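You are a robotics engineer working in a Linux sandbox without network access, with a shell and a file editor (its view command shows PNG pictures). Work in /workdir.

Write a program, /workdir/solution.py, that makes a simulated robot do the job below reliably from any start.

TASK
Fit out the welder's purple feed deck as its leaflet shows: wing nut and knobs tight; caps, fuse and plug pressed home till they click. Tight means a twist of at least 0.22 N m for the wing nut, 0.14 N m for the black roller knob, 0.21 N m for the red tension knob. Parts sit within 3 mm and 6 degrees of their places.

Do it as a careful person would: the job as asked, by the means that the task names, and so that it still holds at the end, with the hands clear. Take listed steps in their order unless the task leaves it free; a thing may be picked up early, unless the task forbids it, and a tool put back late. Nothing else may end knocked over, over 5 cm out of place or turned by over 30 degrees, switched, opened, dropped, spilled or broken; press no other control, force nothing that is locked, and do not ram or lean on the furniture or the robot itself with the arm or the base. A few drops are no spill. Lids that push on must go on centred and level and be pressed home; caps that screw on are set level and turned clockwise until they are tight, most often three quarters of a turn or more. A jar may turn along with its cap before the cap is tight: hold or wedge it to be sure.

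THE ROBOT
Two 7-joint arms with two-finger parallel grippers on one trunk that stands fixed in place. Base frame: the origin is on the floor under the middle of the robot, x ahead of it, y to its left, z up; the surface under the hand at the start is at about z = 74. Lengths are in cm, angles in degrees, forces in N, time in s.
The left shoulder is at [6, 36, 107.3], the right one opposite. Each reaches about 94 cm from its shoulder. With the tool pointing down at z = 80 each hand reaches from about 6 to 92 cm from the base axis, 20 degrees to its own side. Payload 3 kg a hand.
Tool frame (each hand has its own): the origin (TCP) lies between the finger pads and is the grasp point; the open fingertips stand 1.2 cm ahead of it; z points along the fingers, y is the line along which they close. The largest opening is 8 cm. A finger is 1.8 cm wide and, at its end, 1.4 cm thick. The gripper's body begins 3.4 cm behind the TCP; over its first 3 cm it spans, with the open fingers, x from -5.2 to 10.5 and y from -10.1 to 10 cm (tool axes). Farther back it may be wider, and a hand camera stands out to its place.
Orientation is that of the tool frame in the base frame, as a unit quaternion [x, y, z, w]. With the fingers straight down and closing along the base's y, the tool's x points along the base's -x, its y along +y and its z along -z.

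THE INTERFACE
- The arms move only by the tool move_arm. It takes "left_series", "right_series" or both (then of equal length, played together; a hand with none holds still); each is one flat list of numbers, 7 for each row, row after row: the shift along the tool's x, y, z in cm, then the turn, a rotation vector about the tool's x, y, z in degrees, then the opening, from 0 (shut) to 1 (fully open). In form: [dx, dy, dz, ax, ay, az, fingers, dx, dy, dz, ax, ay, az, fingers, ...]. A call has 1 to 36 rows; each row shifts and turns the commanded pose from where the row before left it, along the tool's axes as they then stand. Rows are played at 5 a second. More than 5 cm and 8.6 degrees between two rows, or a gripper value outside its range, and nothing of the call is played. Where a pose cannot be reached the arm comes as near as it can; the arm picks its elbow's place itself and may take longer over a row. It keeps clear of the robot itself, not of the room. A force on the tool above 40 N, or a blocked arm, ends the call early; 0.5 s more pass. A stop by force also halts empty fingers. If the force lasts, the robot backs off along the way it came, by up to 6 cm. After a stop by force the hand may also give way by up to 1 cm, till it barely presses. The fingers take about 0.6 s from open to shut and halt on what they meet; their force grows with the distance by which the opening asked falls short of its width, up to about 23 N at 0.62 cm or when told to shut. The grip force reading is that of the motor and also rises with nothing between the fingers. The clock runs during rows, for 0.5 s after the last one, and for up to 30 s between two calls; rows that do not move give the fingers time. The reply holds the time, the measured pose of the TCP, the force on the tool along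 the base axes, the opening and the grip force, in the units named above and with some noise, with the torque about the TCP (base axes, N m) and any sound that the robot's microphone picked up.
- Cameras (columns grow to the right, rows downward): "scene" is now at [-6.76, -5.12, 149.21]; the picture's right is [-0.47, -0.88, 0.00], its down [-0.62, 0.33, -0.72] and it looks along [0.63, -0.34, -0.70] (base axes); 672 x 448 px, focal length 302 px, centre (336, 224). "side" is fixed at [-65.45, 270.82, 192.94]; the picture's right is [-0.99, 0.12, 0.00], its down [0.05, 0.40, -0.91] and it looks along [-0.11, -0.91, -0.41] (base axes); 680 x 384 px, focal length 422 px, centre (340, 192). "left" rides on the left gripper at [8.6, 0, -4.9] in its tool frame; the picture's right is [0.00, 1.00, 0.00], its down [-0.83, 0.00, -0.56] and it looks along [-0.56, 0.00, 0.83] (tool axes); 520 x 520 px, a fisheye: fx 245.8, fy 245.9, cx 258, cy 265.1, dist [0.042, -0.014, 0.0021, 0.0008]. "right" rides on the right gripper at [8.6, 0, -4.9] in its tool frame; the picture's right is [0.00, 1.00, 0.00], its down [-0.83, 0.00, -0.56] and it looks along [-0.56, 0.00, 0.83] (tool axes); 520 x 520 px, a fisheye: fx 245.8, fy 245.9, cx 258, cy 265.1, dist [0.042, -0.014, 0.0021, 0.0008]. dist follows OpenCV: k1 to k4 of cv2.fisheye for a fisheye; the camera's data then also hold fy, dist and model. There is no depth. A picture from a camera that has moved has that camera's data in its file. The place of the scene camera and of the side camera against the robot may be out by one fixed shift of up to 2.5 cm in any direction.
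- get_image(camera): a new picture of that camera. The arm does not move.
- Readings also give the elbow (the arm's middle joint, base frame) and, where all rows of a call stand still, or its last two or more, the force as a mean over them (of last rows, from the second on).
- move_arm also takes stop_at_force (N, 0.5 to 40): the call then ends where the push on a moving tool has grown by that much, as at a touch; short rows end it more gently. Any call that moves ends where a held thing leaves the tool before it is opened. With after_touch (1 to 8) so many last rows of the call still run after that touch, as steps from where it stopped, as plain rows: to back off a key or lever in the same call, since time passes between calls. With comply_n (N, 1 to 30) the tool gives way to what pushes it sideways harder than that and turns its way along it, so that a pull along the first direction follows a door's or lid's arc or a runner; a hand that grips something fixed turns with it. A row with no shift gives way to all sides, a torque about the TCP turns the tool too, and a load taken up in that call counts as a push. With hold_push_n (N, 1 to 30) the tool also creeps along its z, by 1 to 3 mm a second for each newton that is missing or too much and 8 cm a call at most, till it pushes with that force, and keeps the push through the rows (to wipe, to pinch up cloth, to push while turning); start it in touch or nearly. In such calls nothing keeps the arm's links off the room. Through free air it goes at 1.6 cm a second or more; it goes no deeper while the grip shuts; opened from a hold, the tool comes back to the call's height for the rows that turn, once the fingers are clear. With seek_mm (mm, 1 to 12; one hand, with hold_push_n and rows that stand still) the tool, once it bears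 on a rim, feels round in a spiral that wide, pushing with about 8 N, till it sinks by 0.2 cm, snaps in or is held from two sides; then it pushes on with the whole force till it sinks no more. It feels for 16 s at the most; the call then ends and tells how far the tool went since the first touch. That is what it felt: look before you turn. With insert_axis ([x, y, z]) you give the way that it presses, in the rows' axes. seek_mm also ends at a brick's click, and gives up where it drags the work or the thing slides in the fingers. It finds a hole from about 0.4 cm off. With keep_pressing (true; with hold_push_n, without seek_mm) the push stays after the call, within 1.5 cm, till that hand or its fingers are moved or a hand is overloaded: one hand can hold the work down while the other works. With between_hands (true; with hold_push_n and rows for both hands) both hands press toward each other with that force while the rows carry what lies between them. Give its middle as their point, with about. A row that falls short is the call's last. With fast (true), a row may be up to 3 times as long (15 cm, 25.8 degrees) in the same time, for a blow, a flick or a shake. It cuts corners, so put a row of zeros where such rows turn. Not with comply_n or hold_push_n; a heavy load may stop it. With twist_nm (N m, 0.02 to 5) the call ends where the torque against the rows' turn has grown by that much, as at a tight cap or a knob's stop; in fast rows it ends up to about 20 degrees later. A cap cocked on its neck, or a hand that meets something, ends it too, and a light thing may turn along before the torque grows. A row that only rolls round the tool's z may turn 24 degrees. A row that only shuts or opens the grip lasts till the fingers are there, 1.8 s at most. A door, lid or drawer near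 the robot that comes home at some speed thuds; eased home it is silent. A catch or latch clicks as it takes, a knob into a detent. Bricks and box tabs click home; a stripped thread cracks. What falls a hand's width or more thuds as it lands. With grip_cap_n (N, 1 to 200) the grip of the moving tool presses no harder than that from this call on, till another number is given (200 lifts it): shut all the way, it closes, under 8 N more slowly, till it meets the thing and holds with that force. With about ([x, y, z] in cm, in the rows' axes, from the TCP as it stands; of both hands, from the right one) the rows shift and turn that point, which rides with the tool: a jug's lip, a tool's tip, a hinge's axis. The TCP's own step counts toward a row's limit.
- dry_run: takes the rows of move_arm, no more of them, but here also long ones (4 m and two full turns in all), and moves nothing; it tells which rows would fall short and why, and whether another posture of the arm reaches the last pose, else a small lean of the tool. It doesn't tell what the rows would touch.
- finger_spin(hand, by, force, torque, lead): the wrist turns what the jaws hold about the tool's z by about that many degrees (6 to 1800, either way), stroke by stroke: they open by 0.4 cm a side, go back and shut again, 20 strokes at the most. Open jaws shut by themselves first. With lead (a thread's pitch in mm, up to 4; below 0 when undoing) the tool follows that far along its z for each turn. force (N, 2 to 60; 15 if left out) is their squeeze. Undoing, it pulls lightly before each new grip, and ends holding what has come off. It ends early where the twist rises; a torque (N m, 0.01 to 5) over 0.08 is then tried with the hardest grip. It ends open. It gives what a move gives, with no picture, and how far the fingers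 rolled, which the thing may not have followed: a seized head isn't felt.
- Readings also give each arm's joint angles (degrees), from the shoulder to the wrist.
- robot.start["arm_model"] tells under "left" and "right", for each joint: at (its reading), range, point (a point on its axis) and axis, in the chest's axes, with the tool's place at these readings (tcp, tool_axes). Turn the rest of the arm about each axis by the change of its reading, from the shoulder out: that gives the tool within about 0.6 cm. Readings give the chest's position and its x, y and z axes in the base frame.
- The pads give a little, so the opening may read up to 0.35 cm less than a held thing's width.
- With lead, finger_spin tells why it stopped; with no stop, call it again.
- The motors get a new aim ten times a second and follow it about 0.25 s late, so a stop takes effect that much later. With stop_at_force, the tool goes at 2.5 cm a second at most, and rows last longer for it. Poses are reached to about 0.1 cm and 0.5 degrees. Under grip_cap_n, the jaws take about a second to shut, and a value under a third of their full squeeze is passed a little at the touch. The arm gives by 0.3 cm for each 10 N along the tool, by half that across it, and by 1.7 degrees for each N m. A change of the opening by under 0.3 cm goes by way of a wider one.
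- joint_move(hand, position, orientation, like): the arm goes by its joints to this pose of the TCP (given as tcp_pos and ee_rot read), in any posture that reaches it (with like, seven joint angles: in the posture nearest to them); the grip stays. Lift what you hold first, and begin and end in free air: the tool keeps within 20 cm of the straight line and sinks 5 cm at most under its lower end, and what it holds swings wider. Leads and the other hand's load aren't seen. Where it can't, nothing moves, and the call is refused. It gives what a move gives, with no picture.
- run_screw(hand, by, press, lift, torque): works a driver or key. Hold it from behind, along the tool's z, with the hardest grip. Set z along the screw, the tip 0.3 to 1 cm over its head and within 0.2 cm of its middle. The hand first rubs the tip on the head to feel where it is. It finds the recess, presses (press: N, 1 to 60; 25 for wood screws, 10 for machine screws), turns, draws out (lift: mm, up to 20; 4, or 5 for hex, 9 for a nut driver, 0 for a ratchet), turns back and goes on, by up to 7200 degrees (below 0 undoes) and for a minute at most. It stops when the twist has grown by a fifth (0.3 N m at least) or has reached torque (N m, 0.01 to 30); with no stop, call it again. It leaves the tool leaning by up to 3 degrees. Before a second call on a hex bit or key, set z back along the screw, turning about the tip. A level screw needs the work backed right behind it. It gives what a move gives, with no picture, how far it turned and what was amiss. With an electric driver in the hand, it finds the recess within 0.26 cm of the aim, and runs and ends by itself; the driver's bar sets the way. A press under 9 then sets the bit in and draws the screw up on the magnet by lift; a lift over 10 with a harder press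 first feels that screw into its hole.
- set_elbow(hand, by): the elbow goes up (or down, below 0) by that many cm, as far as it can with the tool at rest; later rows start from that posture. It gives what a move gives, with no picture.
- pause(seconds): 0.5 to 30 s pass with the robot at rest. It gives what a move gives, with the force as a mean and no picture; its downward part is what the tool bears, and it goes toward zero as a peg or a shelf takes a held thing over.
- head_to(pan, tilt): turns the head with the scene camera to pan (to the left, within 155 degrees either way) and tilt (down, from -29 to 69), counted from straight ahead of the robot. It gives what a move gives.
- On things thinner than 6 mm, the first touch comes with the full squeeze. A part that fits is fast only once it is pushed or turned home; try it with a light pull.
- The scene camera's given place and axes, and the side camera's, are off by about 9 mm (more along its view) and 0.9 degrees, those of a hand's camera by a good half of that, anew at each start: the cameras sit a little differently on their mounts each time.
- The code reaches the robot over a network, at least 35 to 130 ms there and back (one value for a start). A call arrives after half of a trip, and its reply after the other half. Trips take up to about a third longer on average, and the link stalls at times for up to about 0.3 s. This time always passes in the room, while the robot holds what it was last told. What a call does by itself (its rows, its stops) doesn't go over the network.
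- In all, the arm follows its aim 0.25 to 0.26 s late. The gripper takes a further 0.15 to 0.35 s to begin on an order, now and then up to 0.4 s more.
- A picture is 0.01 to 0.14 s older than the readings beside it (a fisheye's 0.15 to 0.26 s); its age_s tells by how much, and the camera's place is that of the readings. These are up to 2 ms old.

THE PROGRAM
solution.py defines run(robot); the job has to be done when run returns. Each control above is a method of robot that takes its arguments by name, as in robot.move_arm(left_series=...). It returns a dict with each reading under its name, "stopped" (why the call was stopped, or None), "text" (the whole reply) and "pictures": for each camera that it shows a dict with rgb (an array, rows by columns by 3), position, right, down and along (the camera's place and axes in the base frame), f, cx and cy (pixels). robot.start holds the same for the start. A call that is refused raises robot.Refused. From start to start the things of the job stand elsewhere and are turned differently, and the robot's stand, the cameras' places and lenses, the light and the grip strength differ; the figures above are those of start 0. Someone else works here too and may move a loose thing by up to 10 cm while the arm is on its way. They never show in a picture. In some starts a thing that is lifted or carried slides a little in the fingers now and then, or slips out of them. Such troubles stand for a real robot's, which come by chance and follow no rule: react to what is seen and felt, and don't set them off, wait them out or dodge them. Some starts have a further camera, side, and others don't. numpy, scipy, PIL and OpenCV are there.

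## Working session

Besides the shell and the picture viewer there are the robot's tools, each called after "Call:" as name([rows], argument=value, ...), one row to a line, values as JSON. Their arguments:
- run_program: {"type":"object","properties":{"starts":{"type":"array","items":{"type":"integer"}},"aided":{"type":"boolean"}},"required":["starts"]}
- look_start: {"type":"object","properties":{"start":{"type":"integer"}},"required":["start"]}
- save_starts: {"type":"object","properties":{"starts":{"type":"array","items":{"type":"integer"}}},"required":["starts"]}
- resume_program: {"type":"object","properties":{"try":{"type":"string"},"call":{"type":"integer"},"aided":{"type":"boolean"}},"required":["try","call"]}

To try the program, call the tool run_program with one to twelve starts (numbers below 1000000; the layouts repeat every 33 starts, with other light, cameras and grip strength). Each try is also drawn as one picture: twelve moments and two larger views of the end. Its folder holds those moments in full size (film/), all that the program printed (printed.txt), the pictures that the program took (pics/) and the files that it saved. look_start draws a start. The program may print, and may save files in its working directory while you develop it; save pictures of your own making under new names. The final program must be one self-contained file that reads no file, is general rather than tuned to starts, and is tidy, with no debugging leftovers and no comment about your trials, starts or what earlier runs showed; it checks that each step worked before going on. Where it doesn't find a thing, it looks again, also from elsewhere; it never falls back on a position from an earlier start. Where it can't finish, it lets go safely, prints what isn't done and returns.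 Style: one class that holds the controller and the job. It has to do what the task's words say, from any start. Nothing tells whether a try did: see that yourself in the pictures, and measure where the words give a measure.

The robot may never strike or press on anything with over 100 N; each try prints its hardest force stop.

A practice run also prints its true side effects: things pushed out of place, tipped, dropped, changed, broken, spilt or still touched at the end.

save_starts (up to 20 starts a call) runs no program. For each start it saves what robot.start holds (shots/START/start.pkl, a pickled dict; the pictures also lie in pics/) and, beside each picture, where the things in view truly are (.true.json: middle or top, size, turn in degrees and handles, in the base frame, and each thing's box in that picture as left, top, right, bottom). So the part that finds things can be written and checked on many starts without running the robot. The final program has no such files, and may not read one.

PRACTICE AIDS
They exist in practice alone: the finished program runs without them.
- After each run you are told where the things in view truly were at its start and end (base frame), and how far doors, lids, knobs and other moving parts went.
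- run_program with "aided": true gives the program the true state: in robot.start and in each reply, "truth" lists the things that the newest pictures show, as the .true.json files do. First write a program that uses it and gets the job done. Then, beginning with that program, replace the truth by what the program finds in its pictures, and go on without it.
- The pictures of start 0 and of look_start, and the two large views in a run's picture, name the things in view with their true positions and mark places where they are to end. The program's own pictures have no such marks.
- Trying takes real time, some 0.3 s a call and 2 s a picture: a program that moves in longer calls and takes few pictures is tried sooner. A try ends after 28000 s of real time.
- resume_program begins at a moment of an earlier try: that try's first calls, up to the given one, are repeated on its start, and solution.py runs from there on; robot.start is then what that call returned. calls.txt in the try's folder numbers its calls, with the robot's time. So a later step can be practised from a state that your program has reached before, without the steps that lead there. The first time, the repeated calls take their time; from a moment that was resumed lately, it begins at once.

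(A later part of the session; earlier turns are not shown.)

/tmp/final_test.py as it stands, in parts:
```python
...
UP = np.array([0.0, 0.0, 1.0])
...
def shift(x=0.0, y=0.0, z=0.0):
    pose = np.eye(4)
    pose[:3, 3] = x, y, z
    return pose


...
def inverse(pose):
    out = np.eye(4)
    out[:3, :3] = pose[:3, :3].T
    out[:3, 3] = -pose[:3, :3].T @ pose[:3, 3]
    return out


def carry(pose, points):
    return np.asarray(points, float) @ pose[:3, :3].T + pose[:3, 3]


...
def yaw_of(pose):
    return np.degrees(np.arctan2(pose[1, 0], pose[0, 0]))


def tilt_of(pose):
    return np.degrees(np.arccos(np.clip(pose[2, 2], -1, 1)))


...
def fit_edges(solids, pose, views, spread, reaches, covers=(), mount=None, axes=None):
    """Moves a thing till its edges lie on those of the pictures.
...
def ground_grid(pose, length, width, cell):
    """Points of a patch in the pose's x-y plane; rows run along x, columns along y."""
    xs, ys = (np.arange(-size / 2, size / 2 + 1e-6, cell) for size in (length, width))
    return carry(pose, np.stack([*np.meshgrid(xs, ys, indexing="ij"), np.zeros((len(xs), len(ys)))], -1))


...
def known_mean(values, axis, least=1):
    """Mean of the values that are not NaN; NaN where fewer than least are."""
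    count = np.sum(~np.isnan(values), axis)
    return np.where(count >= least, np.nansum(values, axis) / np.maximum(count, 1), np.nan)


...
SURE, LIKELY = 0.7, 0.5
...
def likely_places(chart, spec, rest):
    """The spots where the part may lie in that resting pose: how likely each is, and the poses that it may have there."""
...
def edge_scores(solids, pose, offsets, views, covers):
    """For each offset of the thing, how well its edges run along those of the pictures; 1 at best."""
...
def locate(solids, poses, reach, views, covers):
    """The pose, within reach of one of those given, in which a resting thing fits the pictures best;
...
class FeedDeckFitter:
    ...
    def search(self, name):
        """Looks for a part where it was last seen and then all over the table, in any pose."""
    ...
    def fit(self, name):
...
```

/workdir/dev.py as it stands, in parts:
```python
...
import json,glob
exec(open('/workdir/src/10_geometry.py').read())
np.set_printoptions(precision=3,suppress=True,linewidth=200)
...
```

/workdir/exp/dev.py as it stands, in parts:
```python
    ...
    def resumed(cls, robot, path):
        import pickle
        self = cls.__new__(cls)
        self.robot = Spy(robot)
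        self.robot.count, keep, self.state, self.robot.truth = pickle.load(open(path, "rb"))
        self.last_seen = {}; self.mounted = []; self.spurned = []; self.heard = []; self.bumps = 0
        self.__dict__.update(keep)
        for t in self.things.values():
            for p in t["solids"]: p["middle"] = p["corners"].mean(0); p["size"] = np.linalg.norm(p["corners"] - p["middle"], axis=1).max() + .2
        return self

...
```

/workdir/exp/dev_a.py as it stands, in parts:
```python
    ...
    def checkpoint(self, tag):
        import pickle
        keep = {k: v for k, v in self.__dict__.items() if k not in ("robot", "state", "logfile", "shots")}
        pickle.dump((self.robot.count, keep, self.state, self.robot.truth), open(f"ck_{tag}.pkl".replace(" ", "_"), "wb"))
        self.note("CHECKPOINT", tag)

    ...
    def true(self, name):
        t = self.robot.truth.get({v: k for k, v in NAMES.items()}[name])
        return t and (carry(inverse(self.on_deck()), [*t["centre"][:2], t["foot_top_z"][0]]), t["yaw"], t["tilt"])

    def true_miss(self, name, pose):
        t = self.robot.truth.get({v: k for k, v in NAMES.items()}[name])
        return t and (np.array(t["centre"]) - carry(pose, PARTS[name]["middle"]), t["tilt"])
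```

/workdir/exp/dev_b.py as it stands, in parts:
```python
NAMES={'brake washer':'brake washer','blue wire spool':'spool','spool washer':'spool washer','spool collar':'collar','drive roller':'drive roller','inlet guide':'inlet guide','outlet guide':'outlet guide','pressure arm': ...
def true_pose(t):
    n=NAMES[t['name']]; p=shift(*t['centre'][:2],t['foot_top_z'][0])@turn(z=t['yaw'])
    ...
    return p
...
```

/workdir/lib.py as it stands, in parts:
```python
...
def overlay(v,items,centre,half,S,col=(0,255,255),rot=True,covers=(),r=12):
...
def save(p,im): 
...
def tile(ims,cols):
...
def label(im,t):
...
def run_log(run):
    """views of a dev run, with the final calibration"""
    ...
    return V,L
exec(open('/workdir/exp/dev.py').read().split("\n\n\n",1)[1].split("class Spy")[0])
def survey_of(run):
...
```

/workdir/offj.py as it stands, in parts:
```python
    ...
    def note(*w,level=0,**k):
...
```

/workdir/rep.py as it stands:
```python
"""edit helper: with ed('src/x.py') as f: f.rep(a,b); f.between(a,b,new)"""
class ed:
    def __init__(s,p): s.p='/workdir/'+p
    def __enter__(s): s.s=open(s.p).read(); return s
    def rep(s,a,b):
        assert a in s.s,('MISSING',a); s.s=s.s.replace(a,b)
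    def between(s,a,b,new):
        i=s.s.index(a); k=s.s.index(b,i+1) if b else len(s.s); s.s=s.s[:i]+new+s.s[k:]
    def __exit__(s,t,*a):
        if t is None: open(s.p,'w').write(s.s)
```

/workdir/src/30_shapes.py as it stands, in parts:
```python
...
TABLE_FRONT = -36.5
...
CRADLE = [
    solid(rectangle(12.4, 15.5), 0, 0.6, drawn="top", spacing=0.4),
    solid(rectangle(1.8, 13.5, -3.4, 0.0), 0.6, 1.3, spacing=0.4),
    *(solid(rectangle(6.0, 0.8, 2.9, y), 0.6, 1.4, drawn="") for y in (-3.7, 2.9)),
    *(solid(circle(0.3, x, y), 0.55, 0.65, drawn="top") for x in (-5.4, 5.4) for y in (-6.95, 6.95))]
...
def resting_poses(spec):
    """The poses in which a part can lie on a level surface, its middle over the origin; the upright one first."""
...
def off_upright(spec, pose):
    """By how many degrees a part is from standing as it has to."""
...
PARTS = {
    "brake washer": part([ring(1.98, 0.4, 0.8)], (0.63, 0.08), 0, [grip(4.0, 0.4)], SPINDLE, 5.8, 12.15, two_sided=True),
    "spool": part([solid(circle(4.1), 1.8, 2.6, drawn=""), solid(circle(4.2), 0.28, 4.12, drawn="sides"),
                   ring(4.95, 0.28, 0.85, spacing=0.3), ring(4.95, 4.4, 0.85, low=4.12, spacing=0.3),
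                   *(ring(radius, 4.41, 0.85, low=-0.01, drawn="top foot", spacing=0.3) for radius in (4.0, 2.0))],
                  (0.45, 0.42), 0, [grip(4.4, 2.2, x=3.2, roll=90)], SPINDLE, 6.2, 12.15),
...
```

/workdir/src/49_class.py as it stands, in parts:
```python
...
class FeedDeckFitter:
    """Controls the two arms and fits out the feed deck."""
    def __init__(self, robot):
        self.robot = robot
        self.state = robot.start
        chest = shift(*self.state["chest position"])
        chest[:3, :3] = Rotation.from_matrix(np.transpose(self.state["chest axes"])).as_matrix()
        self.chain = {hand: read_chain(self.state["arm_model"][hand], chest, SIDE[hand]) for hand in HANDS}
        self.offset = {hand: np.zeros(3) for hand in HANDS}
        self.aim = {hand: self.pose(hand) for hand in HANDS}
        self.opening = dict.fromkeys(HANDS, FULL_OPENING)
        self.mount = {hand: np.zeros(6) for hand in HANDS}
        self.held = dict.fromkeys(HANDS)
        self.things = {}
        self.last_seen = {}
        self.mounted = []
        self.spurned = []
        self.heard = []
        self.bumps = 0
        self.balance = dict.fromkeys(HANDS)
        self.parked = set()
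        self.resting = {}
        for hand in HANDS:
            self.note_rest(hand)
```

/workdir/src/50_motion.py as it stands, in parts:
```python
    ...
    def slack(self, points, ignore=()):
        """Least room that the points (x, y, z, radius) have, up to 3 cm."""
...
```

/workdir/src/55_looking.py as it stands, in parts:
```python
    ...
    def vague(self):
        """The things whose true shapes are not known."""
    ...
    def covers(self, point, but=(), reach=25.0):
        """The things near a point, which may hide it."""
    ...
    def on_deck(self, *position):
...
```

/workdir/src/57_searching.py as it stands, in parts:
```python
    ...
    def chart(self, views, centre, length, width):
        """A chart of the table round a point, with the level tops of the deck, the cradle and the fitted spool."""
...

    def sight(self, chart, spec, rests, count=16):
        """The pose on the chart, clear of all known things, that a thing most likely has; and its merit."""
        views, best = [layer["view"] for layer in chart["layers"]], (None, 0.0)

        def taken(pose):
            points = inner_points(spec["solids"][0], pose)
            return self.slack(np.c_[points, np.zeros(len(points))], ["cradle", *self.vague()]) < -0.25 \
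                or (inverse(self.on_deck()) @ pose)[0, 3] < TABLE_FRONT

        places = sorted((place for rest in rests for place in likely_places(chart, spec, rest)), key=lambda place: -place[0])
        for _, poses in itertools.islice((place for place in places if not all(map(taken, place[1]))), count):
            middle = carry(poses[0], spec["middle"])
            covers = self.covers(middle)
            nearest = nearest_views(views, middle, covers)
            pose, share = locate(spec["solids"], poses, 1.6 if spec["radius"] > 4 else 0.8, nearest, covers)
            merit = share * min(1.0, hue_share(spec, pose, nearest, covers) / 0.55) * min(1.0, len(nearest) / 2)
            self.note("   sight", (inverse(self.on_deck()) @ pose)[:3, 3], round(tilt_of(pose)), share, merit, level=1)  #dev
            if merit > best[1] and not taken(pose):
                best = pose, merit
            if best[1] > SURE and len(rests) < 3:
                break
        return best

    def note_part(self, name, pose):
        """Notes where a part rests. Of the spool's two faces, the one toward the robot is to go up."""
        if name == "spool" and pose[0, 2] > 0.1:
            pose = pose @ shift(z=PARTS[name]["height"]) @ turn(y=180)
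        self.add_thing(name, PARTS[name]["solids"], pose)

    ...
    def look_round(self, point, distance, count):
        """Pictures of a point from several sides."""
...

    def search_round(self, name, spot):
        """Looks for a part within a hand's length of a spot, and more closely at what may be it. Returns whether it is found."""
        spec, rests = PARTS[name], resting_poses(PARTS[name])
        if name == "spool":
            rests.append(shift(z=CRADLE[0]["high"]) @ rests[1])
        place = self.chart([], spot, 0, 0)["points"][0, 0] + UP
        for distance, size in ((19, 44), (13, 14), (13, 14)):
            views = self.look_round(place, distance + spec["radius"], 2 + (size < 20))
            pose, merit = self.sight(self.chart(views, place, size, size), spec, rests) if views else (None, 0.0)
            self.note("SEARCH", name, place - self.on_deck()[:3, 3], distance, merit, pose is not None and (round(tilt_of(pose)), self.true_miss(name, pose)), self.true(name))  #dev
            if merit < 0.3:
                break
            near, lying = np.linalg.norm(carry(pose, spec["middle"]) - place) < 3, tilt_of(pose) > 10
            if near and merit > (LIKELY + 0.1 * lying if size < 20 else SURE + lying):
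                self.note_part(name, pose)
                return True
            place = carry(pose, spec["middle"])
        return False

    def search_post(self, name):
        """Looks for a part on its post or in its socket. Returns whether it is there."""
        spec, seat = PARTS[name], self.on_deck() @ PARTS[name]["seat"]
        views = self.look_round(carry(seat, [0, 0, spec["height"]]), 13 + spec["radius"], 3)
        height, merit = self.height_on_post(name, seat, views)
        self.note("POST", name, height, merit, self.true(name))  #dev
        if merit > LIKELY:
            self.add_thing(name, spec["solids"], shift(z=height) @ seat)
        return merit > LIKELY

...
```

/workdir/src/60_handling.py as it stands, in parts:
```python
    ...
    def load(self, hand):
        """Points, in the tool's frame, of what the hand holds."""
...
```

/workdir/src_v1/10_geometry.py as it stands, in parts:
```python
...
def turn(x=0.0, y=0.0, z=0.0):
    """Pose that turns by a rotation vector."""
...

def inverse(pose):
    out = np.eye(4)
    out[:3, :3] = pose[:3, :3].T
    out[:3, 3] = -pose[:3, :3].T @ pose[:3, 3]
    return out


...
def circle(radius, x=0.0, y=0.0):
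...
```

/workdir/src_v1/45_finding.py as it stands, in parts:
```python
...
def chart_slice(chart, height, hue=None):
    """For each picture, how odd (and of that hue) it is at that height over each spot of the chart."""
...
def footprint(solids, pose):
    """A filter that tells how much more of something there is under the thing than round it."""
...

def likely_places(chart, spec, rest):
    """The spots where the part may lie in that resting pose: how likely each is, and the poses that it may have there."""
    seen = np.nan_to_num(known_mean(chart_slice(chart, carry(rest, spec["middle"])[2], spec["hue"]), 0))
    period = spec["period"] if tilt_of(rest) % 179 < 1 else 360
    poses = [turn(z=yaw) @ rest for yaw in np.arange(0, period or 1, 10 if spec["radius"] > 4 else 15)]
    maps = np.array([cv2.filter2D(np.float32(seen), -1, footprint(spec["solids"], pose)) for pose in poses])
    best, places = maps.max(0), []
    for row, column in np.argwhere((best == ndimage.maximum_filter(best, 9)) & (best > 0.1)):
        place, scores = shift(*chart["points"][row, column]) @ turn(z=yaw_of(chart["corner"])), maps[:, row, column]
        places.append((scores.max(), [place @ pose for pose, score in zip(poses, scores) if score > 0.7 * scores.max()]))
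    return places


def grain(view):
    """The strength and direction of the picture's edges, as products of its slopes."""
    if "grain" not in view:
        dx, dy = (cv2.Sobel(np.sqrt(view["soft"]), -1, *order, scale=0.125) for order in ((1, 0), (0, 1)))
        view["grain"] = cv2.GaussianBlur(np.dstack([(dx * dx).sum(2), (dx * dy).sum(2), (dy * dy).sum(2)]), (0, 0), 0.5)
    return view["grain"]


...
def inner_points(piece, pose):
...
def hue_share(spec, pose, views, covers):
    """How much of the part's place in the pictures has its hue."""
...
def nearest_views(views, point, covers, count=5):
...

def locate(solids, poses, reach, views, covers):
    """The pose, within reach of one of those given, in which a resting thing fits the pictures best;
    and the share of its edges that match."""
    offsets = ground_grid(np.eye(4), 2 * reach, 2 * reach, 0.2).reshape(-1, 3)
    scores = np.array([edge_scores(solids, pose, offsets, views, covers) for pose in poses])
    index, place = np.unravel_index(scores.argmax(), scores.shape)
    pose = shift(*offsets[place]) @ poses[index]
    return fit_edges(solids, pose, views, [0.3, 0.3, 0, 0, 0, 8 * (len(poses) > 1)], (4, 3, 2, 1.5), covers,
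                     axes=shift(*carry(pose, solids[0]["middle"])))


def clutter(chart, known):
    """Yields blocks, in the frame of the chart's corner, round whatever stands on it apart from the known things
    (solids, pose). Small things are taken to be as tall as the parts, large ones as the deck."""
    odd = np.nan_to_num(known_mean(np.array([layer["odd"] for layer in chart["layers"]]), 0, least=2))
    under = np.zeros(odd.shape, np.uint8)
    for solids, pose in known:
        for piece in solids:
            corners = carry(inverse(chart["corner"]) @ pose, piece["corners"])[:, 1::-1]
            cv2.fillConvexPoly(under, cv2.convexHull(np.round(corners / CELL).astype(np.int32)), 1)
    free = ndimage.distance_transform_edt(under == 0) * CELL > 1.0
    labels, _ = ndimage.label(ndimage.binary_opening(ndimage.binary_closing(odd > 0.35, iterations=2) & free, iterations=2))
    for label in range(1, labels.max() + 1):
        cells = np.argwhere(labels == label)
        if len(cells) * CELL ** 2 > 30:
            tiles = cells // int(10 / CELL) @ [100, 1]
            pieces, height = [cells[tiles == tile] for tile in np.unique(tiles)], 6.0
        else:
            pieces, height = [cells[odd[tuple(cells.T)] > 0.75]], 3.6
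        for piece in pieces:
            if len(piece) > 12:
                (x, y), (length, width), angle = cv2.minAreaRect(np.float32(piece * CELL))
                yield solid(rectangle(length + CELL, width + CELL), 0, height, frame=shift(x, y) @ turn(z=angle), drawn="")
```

```bash
cd /workdir && cat > cases.py <<'EOF'
"""collect search cases (state, views, truth) from drop runs into data/cases/"""
from lib import *
import re
BACK={v:k for k,v in NAMES.items()}; os.makedirs('data/cases',exist_ok=True); n=0
for run in sys.argv[1:]:
    V,L=run_log(run); ck=None; times=[]; per={}
    for line in open(f'runs/{run}/log.txt'):
        m=re.match(r'\[(\d+)\] ([\d.]+) (\w+) ?(.*)',line)
        if not m: continue
        c,t,kind,rest=m.groups()
        if kind=='CHECKPOINT' and rest.startswith('lost'): ck=f'runs/{run}/ck_{rest}.pkl'.replace(' ','_'); times=[]
        if kind=='picture': times.append(float(t))
        if kind=='POST': times=[]
        if kind=='SEARCH':
            m=re.match(r'([a-z ]+) \[([^\]]*)\] (\d+) ([\d.]+)',rest); name=m[1]; place=np.array(m[2].split(),float); dist=int(m[3])
            views=[v for v in V if any(abs(v['time']-x)<.06 for x in times)]; times=[]
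            if not views or BACK[name] not in views[-1]['truth']: continue
            T=views[-1]['truth'][BACK[name]]; deck=views[-1]['things']['deck']; place+=deck[:3,3]; size=44 if dist>15 else 14
            d=np.abs(np.array(T['centre'])-place)[:2].max()
            key=(ck,size,d<size/2-3); per[key]=per.get(key,0)+1
            if per[key]>(2 if key[2] else 1): continue
            for v in views: v.pop('soft',None)
            pickle.dump(dict(run=run,ck=open(ck,'rb').read(),name=name,place=place,size=size,views=views,truth=T,inside=key[2],old=float(m[4])),open(f'data/cases/{run[:3]}_{run[9:]}_{c}.pkl','wb')); n+=1
print(n)
EOF
python3 cases.py 031_start{26,27,28,30,31,32,0,1} 029_start{20,21,22,23,24,25}; du -sh data/cases
cat > t51.py <<'EOF'
from offj import *
import io
def case(f):
    c=pickle.load(open(f,'rb')); j=FeedDeckFitter.__new__(FeedDeckFitter); n,keep,j.state,_=pickle.load(io.BytesIO(c['ck'])); j.laid={}; j.__dict__.update(keep); j.note=lambda *a,**k:None
    for v in c['views']: v['soft']=cv2.GaussianBlur(v['rgb'].astype(np.float32),(0,0),.6)
    return j,c
if __name__=='__main__':
  k,m=map(int,sys.argv[1].split('/'))
  for f in sorted(glob.glob('data/cases/*.pkl'))[k::m]:
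    if len(sys.argv)>2 and not any(w in f or w==pickle.load(open(f,'rb'))['name'] for w in sys.argv[2:]): continue
    j,c=case(f); name=c['name']; spec=PARTS[name]; t=time.time()
    pose,merit=j.best_sighting(name,c['views'],c['place'],c['size']); T=c['truth']
    miss=99 if pose is None else np.linalg.norm((np.array(T['centre'])-carry(pose,spec['middle']))[:2])
    dt=999 if pose is None else abs((off_upright(spec,pose) if spec['two_sided'] or name=='spool' else tilt_of(pose))-(min(T['tilt'],180-T['tilt']) if spec['two_sided'] or name=='spool' else T['tilt']))
    print(f"{os.path.basename(f)[:-4]:13} {name:14} size {c['size']} in {int(c['inside'])} tilt {T['tilt']:3} z {T['foot_top_z'][0]-74:4.1f} old {c['old']:.2f} new {merit:.2f} miss {miss:.2f} dt {dt:.0f} {time.time()-t:.0f}s",flush=True)
EOF
python3 - <<'EOF'
from rep import ed
with ed('src/57_searching.py') as f:
    f.between('    def search_round(','    def search_post','''    def best_sighting(self, name, views, place, size):
        """The most likely pose of a part that lies anyhow within a square round the place; and its merit."""
        spec, rests = PARTS[name], resting_poses(PARTS[name])
        if name == "spool":
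            rests.append(shift(z=CRADLE[0]["high"]) @ rests[1])
        return self.sight(self.chart(views, place, size, size), spec, rests) if views else (None, 0.0)

    def search_round(self, name, spot):
        """Looks for a part within a hand's length of a spot, and more closely at what may be it. Returns whether it is found."""
        spec = PARTS[name]
        place = self.chart([], spot, 0, 0)["points"][0, 0] + UP
        for distance, size in ((19, 44), (13, 14), (13, 14)):
            views = self.look_round(place, distance + spec["radius"], 2 + (size < 20))
            pose, merit = self.best_sighting(name, views, place, size)
            self.note("SEARCH", name, place - self.on_deck()[:3, 3], distance, merit, pose is not None and (round(tilt_of(pose)), self.true_miss(name, pose)), self.true(name))  #dev
            if merit < 0.3:
                break
            near, lying = np.linalg.norm(carry(pose, spec["middle"]) - place) < 3, tilt_of(pose) > 10
            if near and merit > (LIKELY + 0.1 * lying if size < 20 else SURE + lying):
                self.note_part(name, pose)
                return True
            place = carry(pose, spec["middle"])
        return False

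''')
EOF
export OMP_NUM_THREADS=1; timeout 500 python3 t51.py 0/2 > /tmp/a1.txt 2>&1 & timeout 500 python3 t51.py 1/2 > /tmp/a2.txt 2>&1; wait; cat /tmp/a1.txt /tmp/a2.txt | sort > /tmp/base.txt; wc -l /tmp/base.txt
```

```text
214
480M	data/cases
214 /tmp/base.txt
```

```bash
cd /workdir && cat > sum51.py <<'EOF'
import sys,re
rows=[l for l in open(sys.argv[1]) if ' size ' in l]
ok=0; fp=[]; T=0
for l in rows:
    m=re.search(r'size (\d+) in (\d) tilt +(\d+) z +(\S+) old (\S+) new (\S+) miss (\S+) dt (\d+) (\d+)s',l); size,inside,tilt,z,old,new,miss,dt,t=map(float,m.groups()); T+=t
    if inside:
        good=(miss<.25 and dt<15 and new>.55) if size<20 else (miss<2.5 and new>.3)
        ok+=good
        if not good: print(re.sub(r' +',' ',l.strip()))
    elif new>.3 and miss>3: fp.append((int(size),new,l[14:28].strip()))
print('ok',ok,'false',sorted(fp),'time',T)
EOF
python3 sum51.py /tmp/base.txt
```

```text
029_20_202 wing nut size 44 in 1 tilt 0 z 0.0 old 0.77 new 0.47 miss 22.34 dt 180 1s
029_23_538 idler bearing size 44 in 1 tilt 0 z 6.2 old 0.34 new 0.16 miss 6.82 dt 90 0s
029_23_556 idler bearing size 14 in 1 tilt 0 z 6.2 old 0.56 new 0.53 miss 2.37 dt 90 1s
029_23_562 idler bearing size 44 in 1 tilt 0 z 6.2 old 0.35 new 0.18 miss 6.82 dt 90 0s
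029_23_581 idler bearing size 14 in 1 tilt 0 z 6.2 old 0.51 new 0.50 miss 3.63 dt 90 1s
029_23_587 idler bearing size 44 in 1 tilt 0 z 6.2 old 0.13 new 0.13 miss 7.68 dt 90 0s
029_23_593 idler bearing size 44 in 1 tilt 0 z 6.2 old 0.58 new 0.28 miss 21.03 dt 90 0s
029_23_599 idler bearing size 44 in 1 tilt 0 z 6.2 old 0.15 new 0.15 miss 40.56 dt 90 0s
029_23_605 idler bearing size 44 in 1 tilt 0 z 6.2 old 0.56 new 0.29 miss 21.02 dt 90 0s
029_23_611 idler bearing size 44 in 1 tilt 0 z 6.2 old 0.10 new 0.12 miss 40.58 dt 90 0s
029_23_617 idler bearing size 44 in 1 tilt 0 z 6.2 old 0.34 new 0.24 miss 20.88 dt 90 0s
029_23_668 idler bearing size 14 in 1 tilt 0 z 6.2 old 0.32 new 0.34 miss 4.32 dt 90 1s
029_23_713 idler bearing size 14 in 1 tilt 0 z 6.2 old 0.53 new 0.53 miss 5.50 dt 90 1s
029_23_723 idler bearing size 44 in 1 tilt 0 z 6.2 old 0.13 new 0.13 miss 40.26 dt 90 0s
029_23_747 idler bearing size 14 in 1 tilt 0 z 6.2 old 0.43 new 0.44 miss 4.42 dt 90 1s
029_23_762 idler bearing size 44 in 1 tilt 0 z 6.2 old 0.50 new 0.27 miss 20.53 dt 90 0s
029_23_813 idler bearing size 44 in 1 tilt 0 z 6.2 old 0.22 new 0.23 miss 8.35 dt 90 0s
029_23_831 idler bearing size 14 in 1 tilt 0 z 6.2 old 0.45 new 0.45 miss 6.44 dt 90 1s
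029_24_605 inlet guide size 44 in 1 tilt 0 z 0.0 old 0.53 new 0.27 miss 0.89 dt 74 1s
031_0_145 spool size 14 in 1 tilt 79 z -0.5 old 0.18 new 0.18 miss 0.67 dt 11 4s
031_0_164 spool size 14 in 1 tilt 79 z -0.5 old 0.19 new 0.20 miss 0.24 dt 11 3s
031_1_110 brake washer size 14 in 1 tilt 135 z 0.0 old 0.28 new 0.28 miss 0.59 dt 45 0s
031_1_118 brake washer size 44 in 1 tilt 135 z 0.0 old 0.20 new 0.21 miss 0.46 dt 45 0s
031_1_151 brake washer size 14 in 1 tilt 135 z 0.0 old 0.32 new 0.30 miss 0.61 dt 45 0s
031_1_441 inlet guide size 44 in 1 tilt 0 z 4.0 old 0.46 new 0.46 miss 9.21 dt 90 1s
031_1_467 inlet guide size 44 in 1 tilt 0 z 4.0 old 0.56 new 0.56 miss 9.37 dt 90 1s
031_1_486 inlet guide size 14 in 1 tilt 0 z 4.0 old 0.46 new 0.46 miss 9.41 dt 90 1s
031_30_255 collar size 44 in 1 tilt 180 z 0.0 old 0.60 new 0.60 miss 19.20 dt 90 1s
031_30_293 collar size 44 in 1 tilt 180 z 0.0 old 0.61 new 0.59 miss 19.22 dt 90 1s
031_31_303 wing nut size 14 in 1 tilt 117 z -0.8 old 0.52 new 0.53 miss 0.01 dt 1 2s
031_31_312 wing nut size 14 in 1 tilt 117 z -0.8 old 0.54 new 0.53 miss 0.02 dt 1 2s
031_31_602 black knob size 44 in 1 tilt 0 z 5.2 old 0.36 new 0.36 miss 5.75 dt 90 2s
031_31_636 black knob size 14 in 1 tilt 0 z 5.2 old 0.41 new 0.41 miss 9.18 dt 90 3s
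031_31_660 black knob size 14 in 1 tilt 0 z 5.2 old 0.28 new 0.29 miss 5.83 dt 90 2s
ok 160 false [(14, 0.32, 'inlet guide'), (14, 0.37, 'collar'), (14, 0.4, 'collar'), (14, 0.5, 'idler bearing'), (44, 0.4, 'black knob'), (44, 0.4, 'idler bearing'), (44, 0.49, 'wing nut'), (44, 0.55, 'idler bearing')] time 180.0
```

```bash
cd /workdir && cat > t52.py <<'EOF'
from t51 import *
ims=[]
for a in sys.argv[1:]:
    j,c=case(f'data/cases/{a}.pkl'); T=c['truth']; spec=PARTS[c['name']]
    pose,merit=j.best_sighting(c['name'],c['views'],c['place'],c['size']); print(a,merit,T['centre'],T['tilt'],pose is not None and carry(pose,spec['middle']),c['place'])
    for v in (c['views']*2)[:3]:
        d=np.linalg.norm(v['camera'][:3,3]-T['centre'])
        ims.append(label(cv2.resize(overlay(v,[(spec['solids'],pose)] if pose is not None else [],T['centre'],int((500+350*spec['radius'])/d),4),(230,230)),a+f' {merit:.2f}'))
save('v/a.png',tile(ims,6))
EOF
python3 t52.py 031_31_636 031_0_145 031_1_110 029_20_202 031_30_255 031_31_303
```

```text
031_31_636 0.4135514018691589 [66.3, -30.9, 80.1] 0 [ 59.51 -24.73  80.68] [ 64.4  -29.73  80.48]
031_0_145 0.18469072015650564 [60.6, -11.9, 79.8] 79 [ 61.26 -11.78  79.55] [ 61.13 -11.94  79.55]
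031_1_110 0.2845528455284553 [60.5, 10.7, 76.1] 135 [61.05 10.48 74.8 ] [60.86 10.78 74.8 ]
029_20_202 0.4695121951219512 [51.9, -8.3, 75.2] 0 [ 57.   -30.05  79.18] [55.11 -9.57 75.  ]
031_30_255 0.5979899497487438 [51.7, -16.9, 74.7] 180 [ 56.89 -35.39  80.59] [ 65.21 -17.8   85.59]
031_31_303 0.5294117647058824 [54.3, -13.7, 74.8] 117 [ 54.31 -13.71  74.73] [ 54.35 -13.7   74.73]
```

View /workdir/v/a.png

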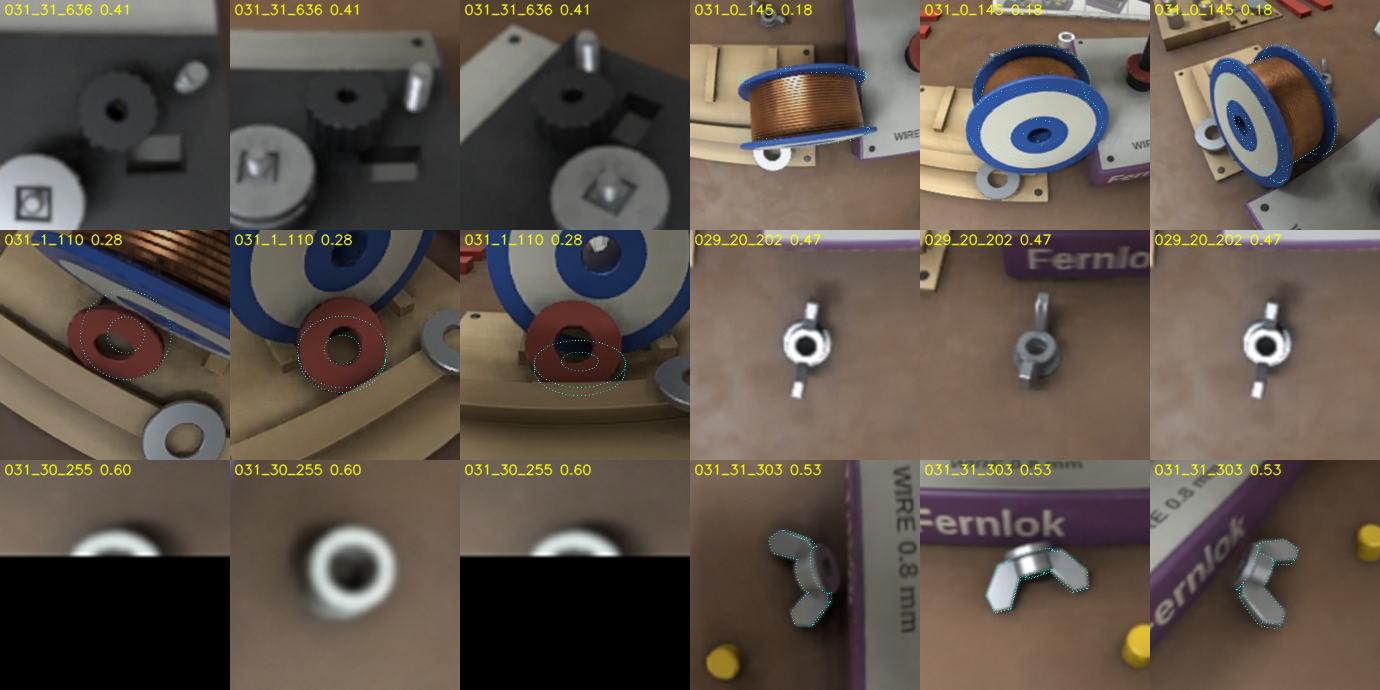

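```bash
cd /workdir && python3 - <<'EOF'
from t51 import *
j,c=case('data/cases/029_20_202.pkl'); j.note=lambda *w,**k:print(*[round(x,2) if isinstance(x,float) else x for x in w])
print([n for n in j.things], (inverse(j.on_deck())@[*c['truth']['centre'],1]))
j.best_sighting(c['name'],c['views'],c['place'],c['size'])
ch=j.chart(c['views'],c['place'],44,44); spec=PARTS['wing nut']
for r in resting_poses(spec):
    P=sorted(likely_places(ch,spec,r),key=lambda p:-p[0]); print(round(tilt_of(r)),[(round(float(s),2),np.round((inverse(j.on_deck())@p[0])[:2,3])) for s,p in P[:8]])
EOF
```

```text
['table', 'deck', 'wall', 'leaflet 0', 'leaflet 1', 'cradle', 'red knob', 'yellow cap', 'fuse', 'outlet guide', 'plug', 'green cap', 'pressure arm', 'inlet guide', 'drive roller', 'black knob', 'idler bearing', 'holder', 'clutter 0', 'clutter 1', 'clutter 2', 'clutter 3', 'clutter 4', 'clutter 5', 'clutter 6', 'clutter 7', 'clutter 8', 'clutter 9', 'clutter 10', 'brake washer', 'spool', 'spool washer', 'collar'] [-12.77  12.67   1.2    1.  ]
   sight [-12.78  12.77   0.  ] 0 0.42 0.42
   sight [-13.04  12.49   2.36] 180 0.46 0.46
   sight [-2.24 10.45 11.45] 52 0.27 0.27
   sight [-2.47 10.48 11.45] 52 0.3 0.3
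   sight [-12.2   12.39   0.85] 52 0.45 0.45
   sight [-3.12  9.22 10.6 ] 0 0.35 0.35
   sight [-1.72  8.57 12.96] 180 0.31 0.31
   sight [-3.37 10.61 11.71] 106 0.36 0.36
   sight [-3.09 10.18 11.84] 116 0.35 0.35
   sight [-12.23  12.3    0.85] 52 0.4 0.4
   sight [-3.1   7.22 11.84] 116 0.27 0.27
   sight [-2.97  6.92 11.71] 106 0.42 0.42
   sight [-13.17  12.78   1.25] 116 0.27 0.27
   sight [-13.16  12.77   1.11] 106 0.24 0.24
   sight [-7.67 -9.08  6.36] 180 0.47 0.47
   sight [ -8.44 -10.01   6.51] 106 0.3 0.3
0 [(0.67, array([-13.,  13.])), (0.62, array([-3.,  9.])), (0.25, array([-8., -8.])), (0.17, array([-7., -5.])), (0.15, array([-5., 13.])), (0.14, array([ 3., -7.])), (0.13, array([-5., -7.])), (0.13, array([ 3., 14.]))]
52 [(0.65, array([-3.,  9.])), (0.65, array([-13.,  12.])), (0.22, array([-8., -5.])), (0.19, array([-9., -8.])), (0.19, array([-6., 13.])), (0.14, array([ 3., -8.])), (0.14, array([ 3., -8.])), (0.14, array([ 4., -8.]))]
52 [(0.66, array([-3.,  9.])), (0.6, array([-14.,  12.])), (0.21, array([-8., -5.])), (0.18, array([-9., -8.])), (0.18, array([-6., 13.])), (0.14, array([ 1., -1.])), (0.13, array([ 3., -6.])), (0.13, array([ 4., -9.]))]
106 [(0.61, array([-3., 10.])), (0.59, array([-3.,  8.])), (0.47, array([-14.,  13.])), (0.24, array([ -9., -11.])), (0.2, array([ -6., -10.])), (0.19, array([-4., -6.])), (0.18, array([-9., -7.])), (0.16, array([-5., -5.]))]
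116 [(0.61, array([-3.,  9.])), (0.6, array([-3.,  8.])), (0.48, array([-14.,  13.])), (0.24, array([ -9., -11.])), (0.19, array([-9., -7.])), (0.19, array([ -6., -10.])), (0.18, array([-6., -7.])), (0.17, array([-7., -5.]))]
180 [(0.67, array([-13.,  13.])), (0.62, array([-3.,  9.])), (0.25, array([-8., -8.])), (0.17, array([-7., -5.])), (0.15, array([-5., 13.])), (0.14, array([ 3., -7.])), (0.13, array([-5., -7.])), (0.13, array([ 3., 14.]))]
```

```bash
cd /workdir && python3 - <<'EOF'
from t51 import *
j,c=case('data/cases/029_20_202.pkl'); spec=PARTS['wing nut']; T=c['truth']; print(T)
p=true_pose(T)
for v in c['views']: print(v['time'],fit_edges(spec['solids'],p,[v],[.3,.3,0,0,0,8],(4,3,2,1.5))[1], v['camera'][:3,3])
ch=j.chart(c['views'],c['place'],44,44)
P=sorted(likely_places(ch,spec,resting_poses(spec)[0]),key=lambda p:-p[0]); print([round(yaw_of(q)) for q in P[0][1]],P[0][1][0][:3,3])
pose,share=locate(spec['solids'],P[0][1],.8,c['views'],()); print(pose[:3,3],yaw_of(pose),share)
off=ground_grid(np.eye(4),1.6,1.6,.2).reshape(-1,3)
print([round(float(edge_scores(spec['solids'],q,off,c['views'],()).max()),2) for q in P[0][1]])
print(j.covers(p[:3,3]).__len__(), locate(spec['solids'],P[0][1],.8,c['views'],j.covers(p[:3,3]))[1])
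EOF
```

```text
{'name': 'wing nut', 'centre': [51.9, -8.3, 75.2], 'size': [4.6, 2.2, 2.4], 'yaw': -9.0, 'tilt': 0, 'foot_top_z': [74.0, 76.4]}
361.3 0.755868544600939 [55.49 -9.51 96.55]
364.2 0.7918781725888325 [42.82 -9.55 92.61]
[0, 15, 30, 45, 60, 75, 90, 105, 120, 135, 150, 165] [51.86 -8.32 74.  ]
[51.89 -8.2  74.  ] 164.24025412698256 0.4152334152334152
[0.23, 0.19, 0.16, 0.16, 0.15, 0.14, 0.14, 0.14, 0.17, 0.19, 0.23, 0.24]
6 0.4152334152334152
```

```bash
cd /workdir && python3 - <<'EOF'
from rep import ed
with ed('src/10_geometry.py') as f:
    f.rep('''def inverse(pose):''','''def turn_at(point, x=0.0, y=0.0, z=0.0):
    return shift(*point) @ turn(x, y, z) @ shift(*-np.asarray(point))


def inverse(pose):''')
with ed('src/45_finding.py') as f:
    f.between('def likely_places(','def grain(','''def likely_places(chart, spec, rest, everywhere=False):
    """The spots where the part may lie in that resting pose: how likely each is, and the poses that it may have there."""
    seen = np.nan_to_num(known_mean(chart_slice(chart, carry(rest, spec["middle"])[2], spec["hue"]), 0))
    period = spec["period"] if tilt_of(rest) % 179 < 1 else 360
    poses = [turn(z=yaw) @ rest for yaw in np.arange(0, period or 1, 10 if spec["radius"] > 4 else 15)]
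    maps = np.array([cv2.filter2D(np.float32(seen), -1, footprint(spec["solids"], pose)) for pose in poses])
    best, places = maps.max(0), []
    peaks = (best == ndimage.maximum_filter(best, 9)) & (best > 0.1)
    peaks[4::6, 4::6] |= everywhere
    for row, column in np.argwhere(peaks):
        place, scores = shift(*chart["points"][row, column]) @ turn(z=yaw_of(chart["corner"])), maps[:, row, column]
        least = -1 if everywhere else 0.7 * scores.max()
        places.append((max(scores.max(), 0.0), [place @ pose for pose, score in zip(poses, scores) if score > least]))
    return places


''')
    f.between('def locate(','def clutter(','''def locate(solids, poses, reach, views, covers):
    """The pose, within reach of one of those given, in which a resting thing fits the pictures best;
    and the share of its edges that match."""
    turns = len(poses) > 1
    for reach in (reach, 0.2):
        offsets = ground_grid(np.eye(4), 2 * reach, 2 * reach, min(0.2, reach / 2)).reshape(-1, 3)
        scores = np.array([edge_scores(solids, pose, offsets, views, covers) for pose in poses])
        index, place = np.unravel_index(scores.argmax(), scores.shape)
        pose = shift(*offsets[place]) @ poses[index]
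        middle = carry(pose, solids[0]["middle"])
        poses = [turn_at(middle, z=yaw) @ pose for yaw in ((-5, 0, 5) if turns else (0,))]
    return fit_edges(solids, pose, views, [0.3, 0.3, 0, 0, 0, 8 * turns], (4, 3, 2, 1.5), covers, axes=shift(*middle))


def locate_leaning(spec, pose, views, covers):
    """The same for a part that may lean on something, about where it would rest at the pose."""
    middle, floor = carry(pose, spec["middle"]), carry(pose, spec["corners"])[:, 2].min()
    offsets = np.array(list(itertools.product(np.arange(-0.9, 1, 0.3), np.arange(-0.9, 1, 0.3), (-0.6, -0.3, 0, 0.3, 0.6))))
    starts = []
    for tip in itertools.chain(circle(12)[::4], circle(26)[::2], circle(42)[::2]):
        start = turn_at(middle, *tip) @ pose
        start = shift(z=floor - carry(start, spec["corners"])[:, 2].min()) @ start
        scores = edge_scores(spec["solids"], start, offsets, views, covers)
        starts.append((scores.max(), shift(*offsets[scores.argmax()]) @ start))
    fits = [fit_edges(spec["solids"], start, views, [0.3, 0.3, 0.3, 8, 8, 8], (8, 5, 3, 2, 1.5), covers,
                      axes=shift(*carry(start, spec["middle"]))) for _, start in sorted(starts, key=lambda start: -start[0])[:3]]
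    return max(fits, key=lambda fit: fit[1])


''')
with ed('src/57_searching.py') as f:
    f.between('    def sight(','    def note_part','''    def is_taken(self, spec, pose):
        """Whether a thing at this pose would be inside a known one, or off the table."""
        points = inner_points(spec["solids"][0], pose)
        return self.slack(np.c_[points, np.zeros(len(points))], ["cradle", *self.vague()]) < -0.25 \\
            or (inverse(self.on_deck()) @ pose)[0, 3] < TABLE_FRONT

    def sightings(self, chart, spec, places, leaning=False):
        """Yields, for each place on the chart, the pose that a thing has if it is there; its merit and the place's score."""
        for score, poses in sorted(places, key=lambda place: -place[0]):
            if all(self.is_taken(spec, pose) for pose in poses):
                continue
            middle = carry(poses[0], spec["middle"])
            covers = self.covers(middle)
            views = nearest_views([layer["view"] for layer in chart["layers"]], middle, covers)
            if leaning:
                pose, share = locate_leaning(spec, poses[0], views, covers)
            else:
                pose, share = locate(spec["solids"], poses, 1.6 if spec["radius"] > 4 else 0.8, views, covers)
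            merit = share * min(1.0, hue_share(spec, pose, views, covers) / 0.55) * min(1.0, len(views) / 2)
            self.note("   sight", (inverse(self.on_deck()) @ pose)[:3, 3], round(tilt_of(pose)), share, merit, score, level=1)  #dev
            yield pose, merit * (not self.is_taken(spec, pose)), score

    def sight(self, chart, spec, rests, count=16):
        """The pose on the chart that a thing most likely has, and its merit."""
        best = None, 0.0
        places = [place for rest in rests for place in likely_places(chart, spec, rest)]
        for pose, merit, _ in itertools.islice(self.sightings(chart, spec, places), count):
            if merit > best[1]:
                best = pose, merit
            if merit > SURE:
                break
        return best

''')
    f.between('    def best_sighting(','    def search_round','''    def best_sighting(self, name, views, place, size, everywhere=False):
        """The most likely pose of a part that lies anyhow within a square round the place; and its merit."""
        spec, rests = PARTS[name], resting_poses(PARTS[name])
        if name == "spool":
            rests.append(shift(z=CRADLE[0]["high"]) @ rests[1])
        chart, laid = self.chart(views, place, size, size), self.laid.get(name, np.zeros(3))
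        places = [(score, [pose for pose in poses if pose[:3, 2] @ laid > -0.3])
                  for rest in rests for score, poses in likely_places(chart, spec, rest, everywhere)]
        found = sorted(itertools.islice(self.sightings(chart, spec, places), None if everywhere else 20),
                       key=lambda sighting: -sighting[1] - 0.25 * sighting[2])
        if found and found[0][1] < 0.62:
            plain = sorted(found, key=lambda sighting: -sighting[1] - sighting[2])[:3]
            leaning = self.sightings(chart, spec, [(score, [pose]) for pose, _, score in plain], leaning=True)
            found = sorted((sighting for sighting in leaning if sighting[1] > max(0.5 + 0.1 * (size < 20), found[0][1] + 0.12)),
                           key=lambda sighting: -sighting[1]) or found
        return found[0][:2] if found else (None, 0.0)

''')
with ed('src/49_class.py') as f:
    f.rep('''        self.last_seen = {}
''','''        self.last_seen = {}
        self.laid = {}
''')
with ed('exp/dev.py') as f:
    f.rep("self.last_seen = {};","self.last_seen = {}; self.laid = {};")
EOF
export OMP_NUM_THREADS=1; timeout 570 python3 t51.py 0/2 > /tmp/a1.txt 2>&1 & timeout 570 python3 t51.py 1/2 > /tmp/a2.txt 2>&1; wait; cat /tmp/a1.txt /tmp/a2.txt | sort > /tmp/new.txt; wc -l /tmp/new.txt; python3 sum51.py /tmp/new.txt | grep -v "029_23.* 44 in"
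```

```text
214 /tmp/new.txt
029_23_556 idler bearing size 14 in 1 tilt 0 z 6.2 old 0.56 new 0.58 miss 2.43 dt 90 2s
029_23_581 idler bearing size 14 in 1 tilt 0 z 6.2 old 0.51 new 0.67 miss 3.10 dt 59 2s
029_23_668 idler bearing size 14 in 1 tilt 0 z 6.2 old 0.32 new 0.32 miss 4.30 dt 90 2s
029_23_713 idler bearing size 14 in 1 tilt 0 z 6.2 old 0.53 new 0.54 miss 5.50 dt 90 2s
029_23_747 idler bearing size 14 in 1 tilt 0 z 6.2 old 0.43 new 0.44 miss 4.42 dt 90 3s
029_23_831 idler bearing size 14 in 1 tilt 0 z 6.2 old 0.45 new 0.57 miss 4.28 dt 90 3s
029_24_605 inlet guide size 44 in 1 tilt 0 z 0.0 old 0.53 new 0.27 miss 0.89 dt 74 2s
031_0_164 spool size 14 in 1 tilt 79 z -0.5 old 0.19 new 0.70 miss 0.07 dt 22 6s
031_1_118 brake washer size 44 in 1 tilt 135 z 0.0 old 0.20 new 0.21 miss 0.48 dt 45 0s
031_1_441 inlet guide size 44 in 1 tilt 0 z 4.0 old 0.46 new 0.46 miss 15.07 dt 78 3s
031_1_467 inlet guide size 44 in 1 tilt 0 z 4.0 old 0.56 new 0.57 miss 9.35 dt 90 2s
031_1_486 inlet guide size 14 in 1 tilt 0 z 4.0 old 0.46 new 0.60 miss 9.39 dt 87 3s
031_30_255 collar size 44 in 1 tilt 180 z 0.0 old 0.60 new 0.62 miss 19.19 dt 90 1s
031_30_293 collar size 44 in 1 tilt 180 z 0.0 old 0.61 new 0.61 miss 19.22 dt 90 2s
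031_31_602 black knob size 44 in 1 tilt 0 z 5.2 old 0.36 new 0.35 miss 9.21 dt 90 3s
031_31_636 black knob size 14 in 1 tilt 0 z 5.2 old 0.41 new 0.41 miss 9.17 dt 90 6s
031_31_660 black knob size 14 in 1 tilt 0 z 5.2 old 0.28 new 0.29 miss 5.92 dt 90 6s
ok 166 false [(14, 0.32, 'inlet guide'), (14, 0.35, 'collar'), (14, 0.4, 'collar'), (14, 0.51, 'idler bearing'), (14, 0.61, 'wing nut'), (44, 0.36, 'inlet guide'), (44, 0.38, 'black knob'), (44, 0.6, 'wing nut'), (44, 0.67, 'idler bearing'), (44, 0.74, 'idler bearing')] time 329.0
```

```bash
cd /workdir && grep -E "size 14 in 0" /tmp/new.txt | awk '$(NF-5)>0.45'; cat > t53.py <<'EOF'
from t51 import *
ims=[]
for a in sys.argv[1:]:
    j,c=case(f'data/cases/{a}.pkl'); T=c['truth']; spec=PARTS[c['name']]
    pose,merit=j.best_sighting(c['name'],c['views'],c['place'],c['size']); m=carry(pose,spec['middle']); print(a,c['name'],merit,(inverse(j.on_deck())@[*m,1])[:3],tilt_of(pose))
    for v in (c['views']*2)[:3]:
        d=np.linalg.norm(v['camera'][:3,3]-m)
        ims.append(label(cv2.resize(overlay(v,[(spec['solids'],pose)],m,int((500+350*spec['radius'])/d),4,covers=j.covers(m),r=16),(230,230)),a+f' {merit:.2f}'))
save('v/a.png',tile(ims,6))
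EOF
python3 t53.py 029_23_581 029_23_556 029_23_831 031_1_486 031_30_255 $(grep -E "size 14 in 0" /tmp/new.txt | awk '$(NF-5)>0.55{print $1}')
```

```text
029_23_547    idler bearing  size 14 in 0 tilt   0 z  6.2 old 0.55 new 0.53 miss 2.72 dt 90 2s
029_23_572    idler bearing  size 14 in 0 tilt   0 z  6.2 old 0.56 new 0.52 miss 2.73 dt 90 2s
029_23_840    idler bearing  size 14 in 0 tilt   0 z  6.2 old 0.51 new 0.51 miss 6.09 dt 90 2s
031_31_389    wing nut       size 14 in 0 tilt 117 z -0.8 old 0.30 new 0.61 miss 16.56 dt 19 2s
031_31_612    black knob     size 14 in 0 tilt   0 z  5.2 old 0.29 new 0.70 miss 0.05 dt 1 7s
029_23_581 idler bearing 0.6680161943319838 [ 1.5  -4.39  6.56] 120.92814251839921
029_23_556 idler bearing 0.5793991416309013 [ 1.39 -5.07  6.4 ] 89.99999999999902
029_23_831 idler bearing 0.5714285714285714 [ 4.22 -4.13  6.4 ] 90.00000000000045
031_1_486 inlet guide 0.6043478260869565 [  0.06 -17.34   0.33] 87.4093170952121
031_30_255 collar 0.6231155778894473 [-7.84 -9.37  6.6 ] 90.00000000000065
031_31_389 wing nut 0.6083333333333333 [ 5.85 10.39  6.67] 97.78468576298232
031_31_612 black knob 0.7 [ 1.62 -9.95  6.04] 1.1344137242888566
```

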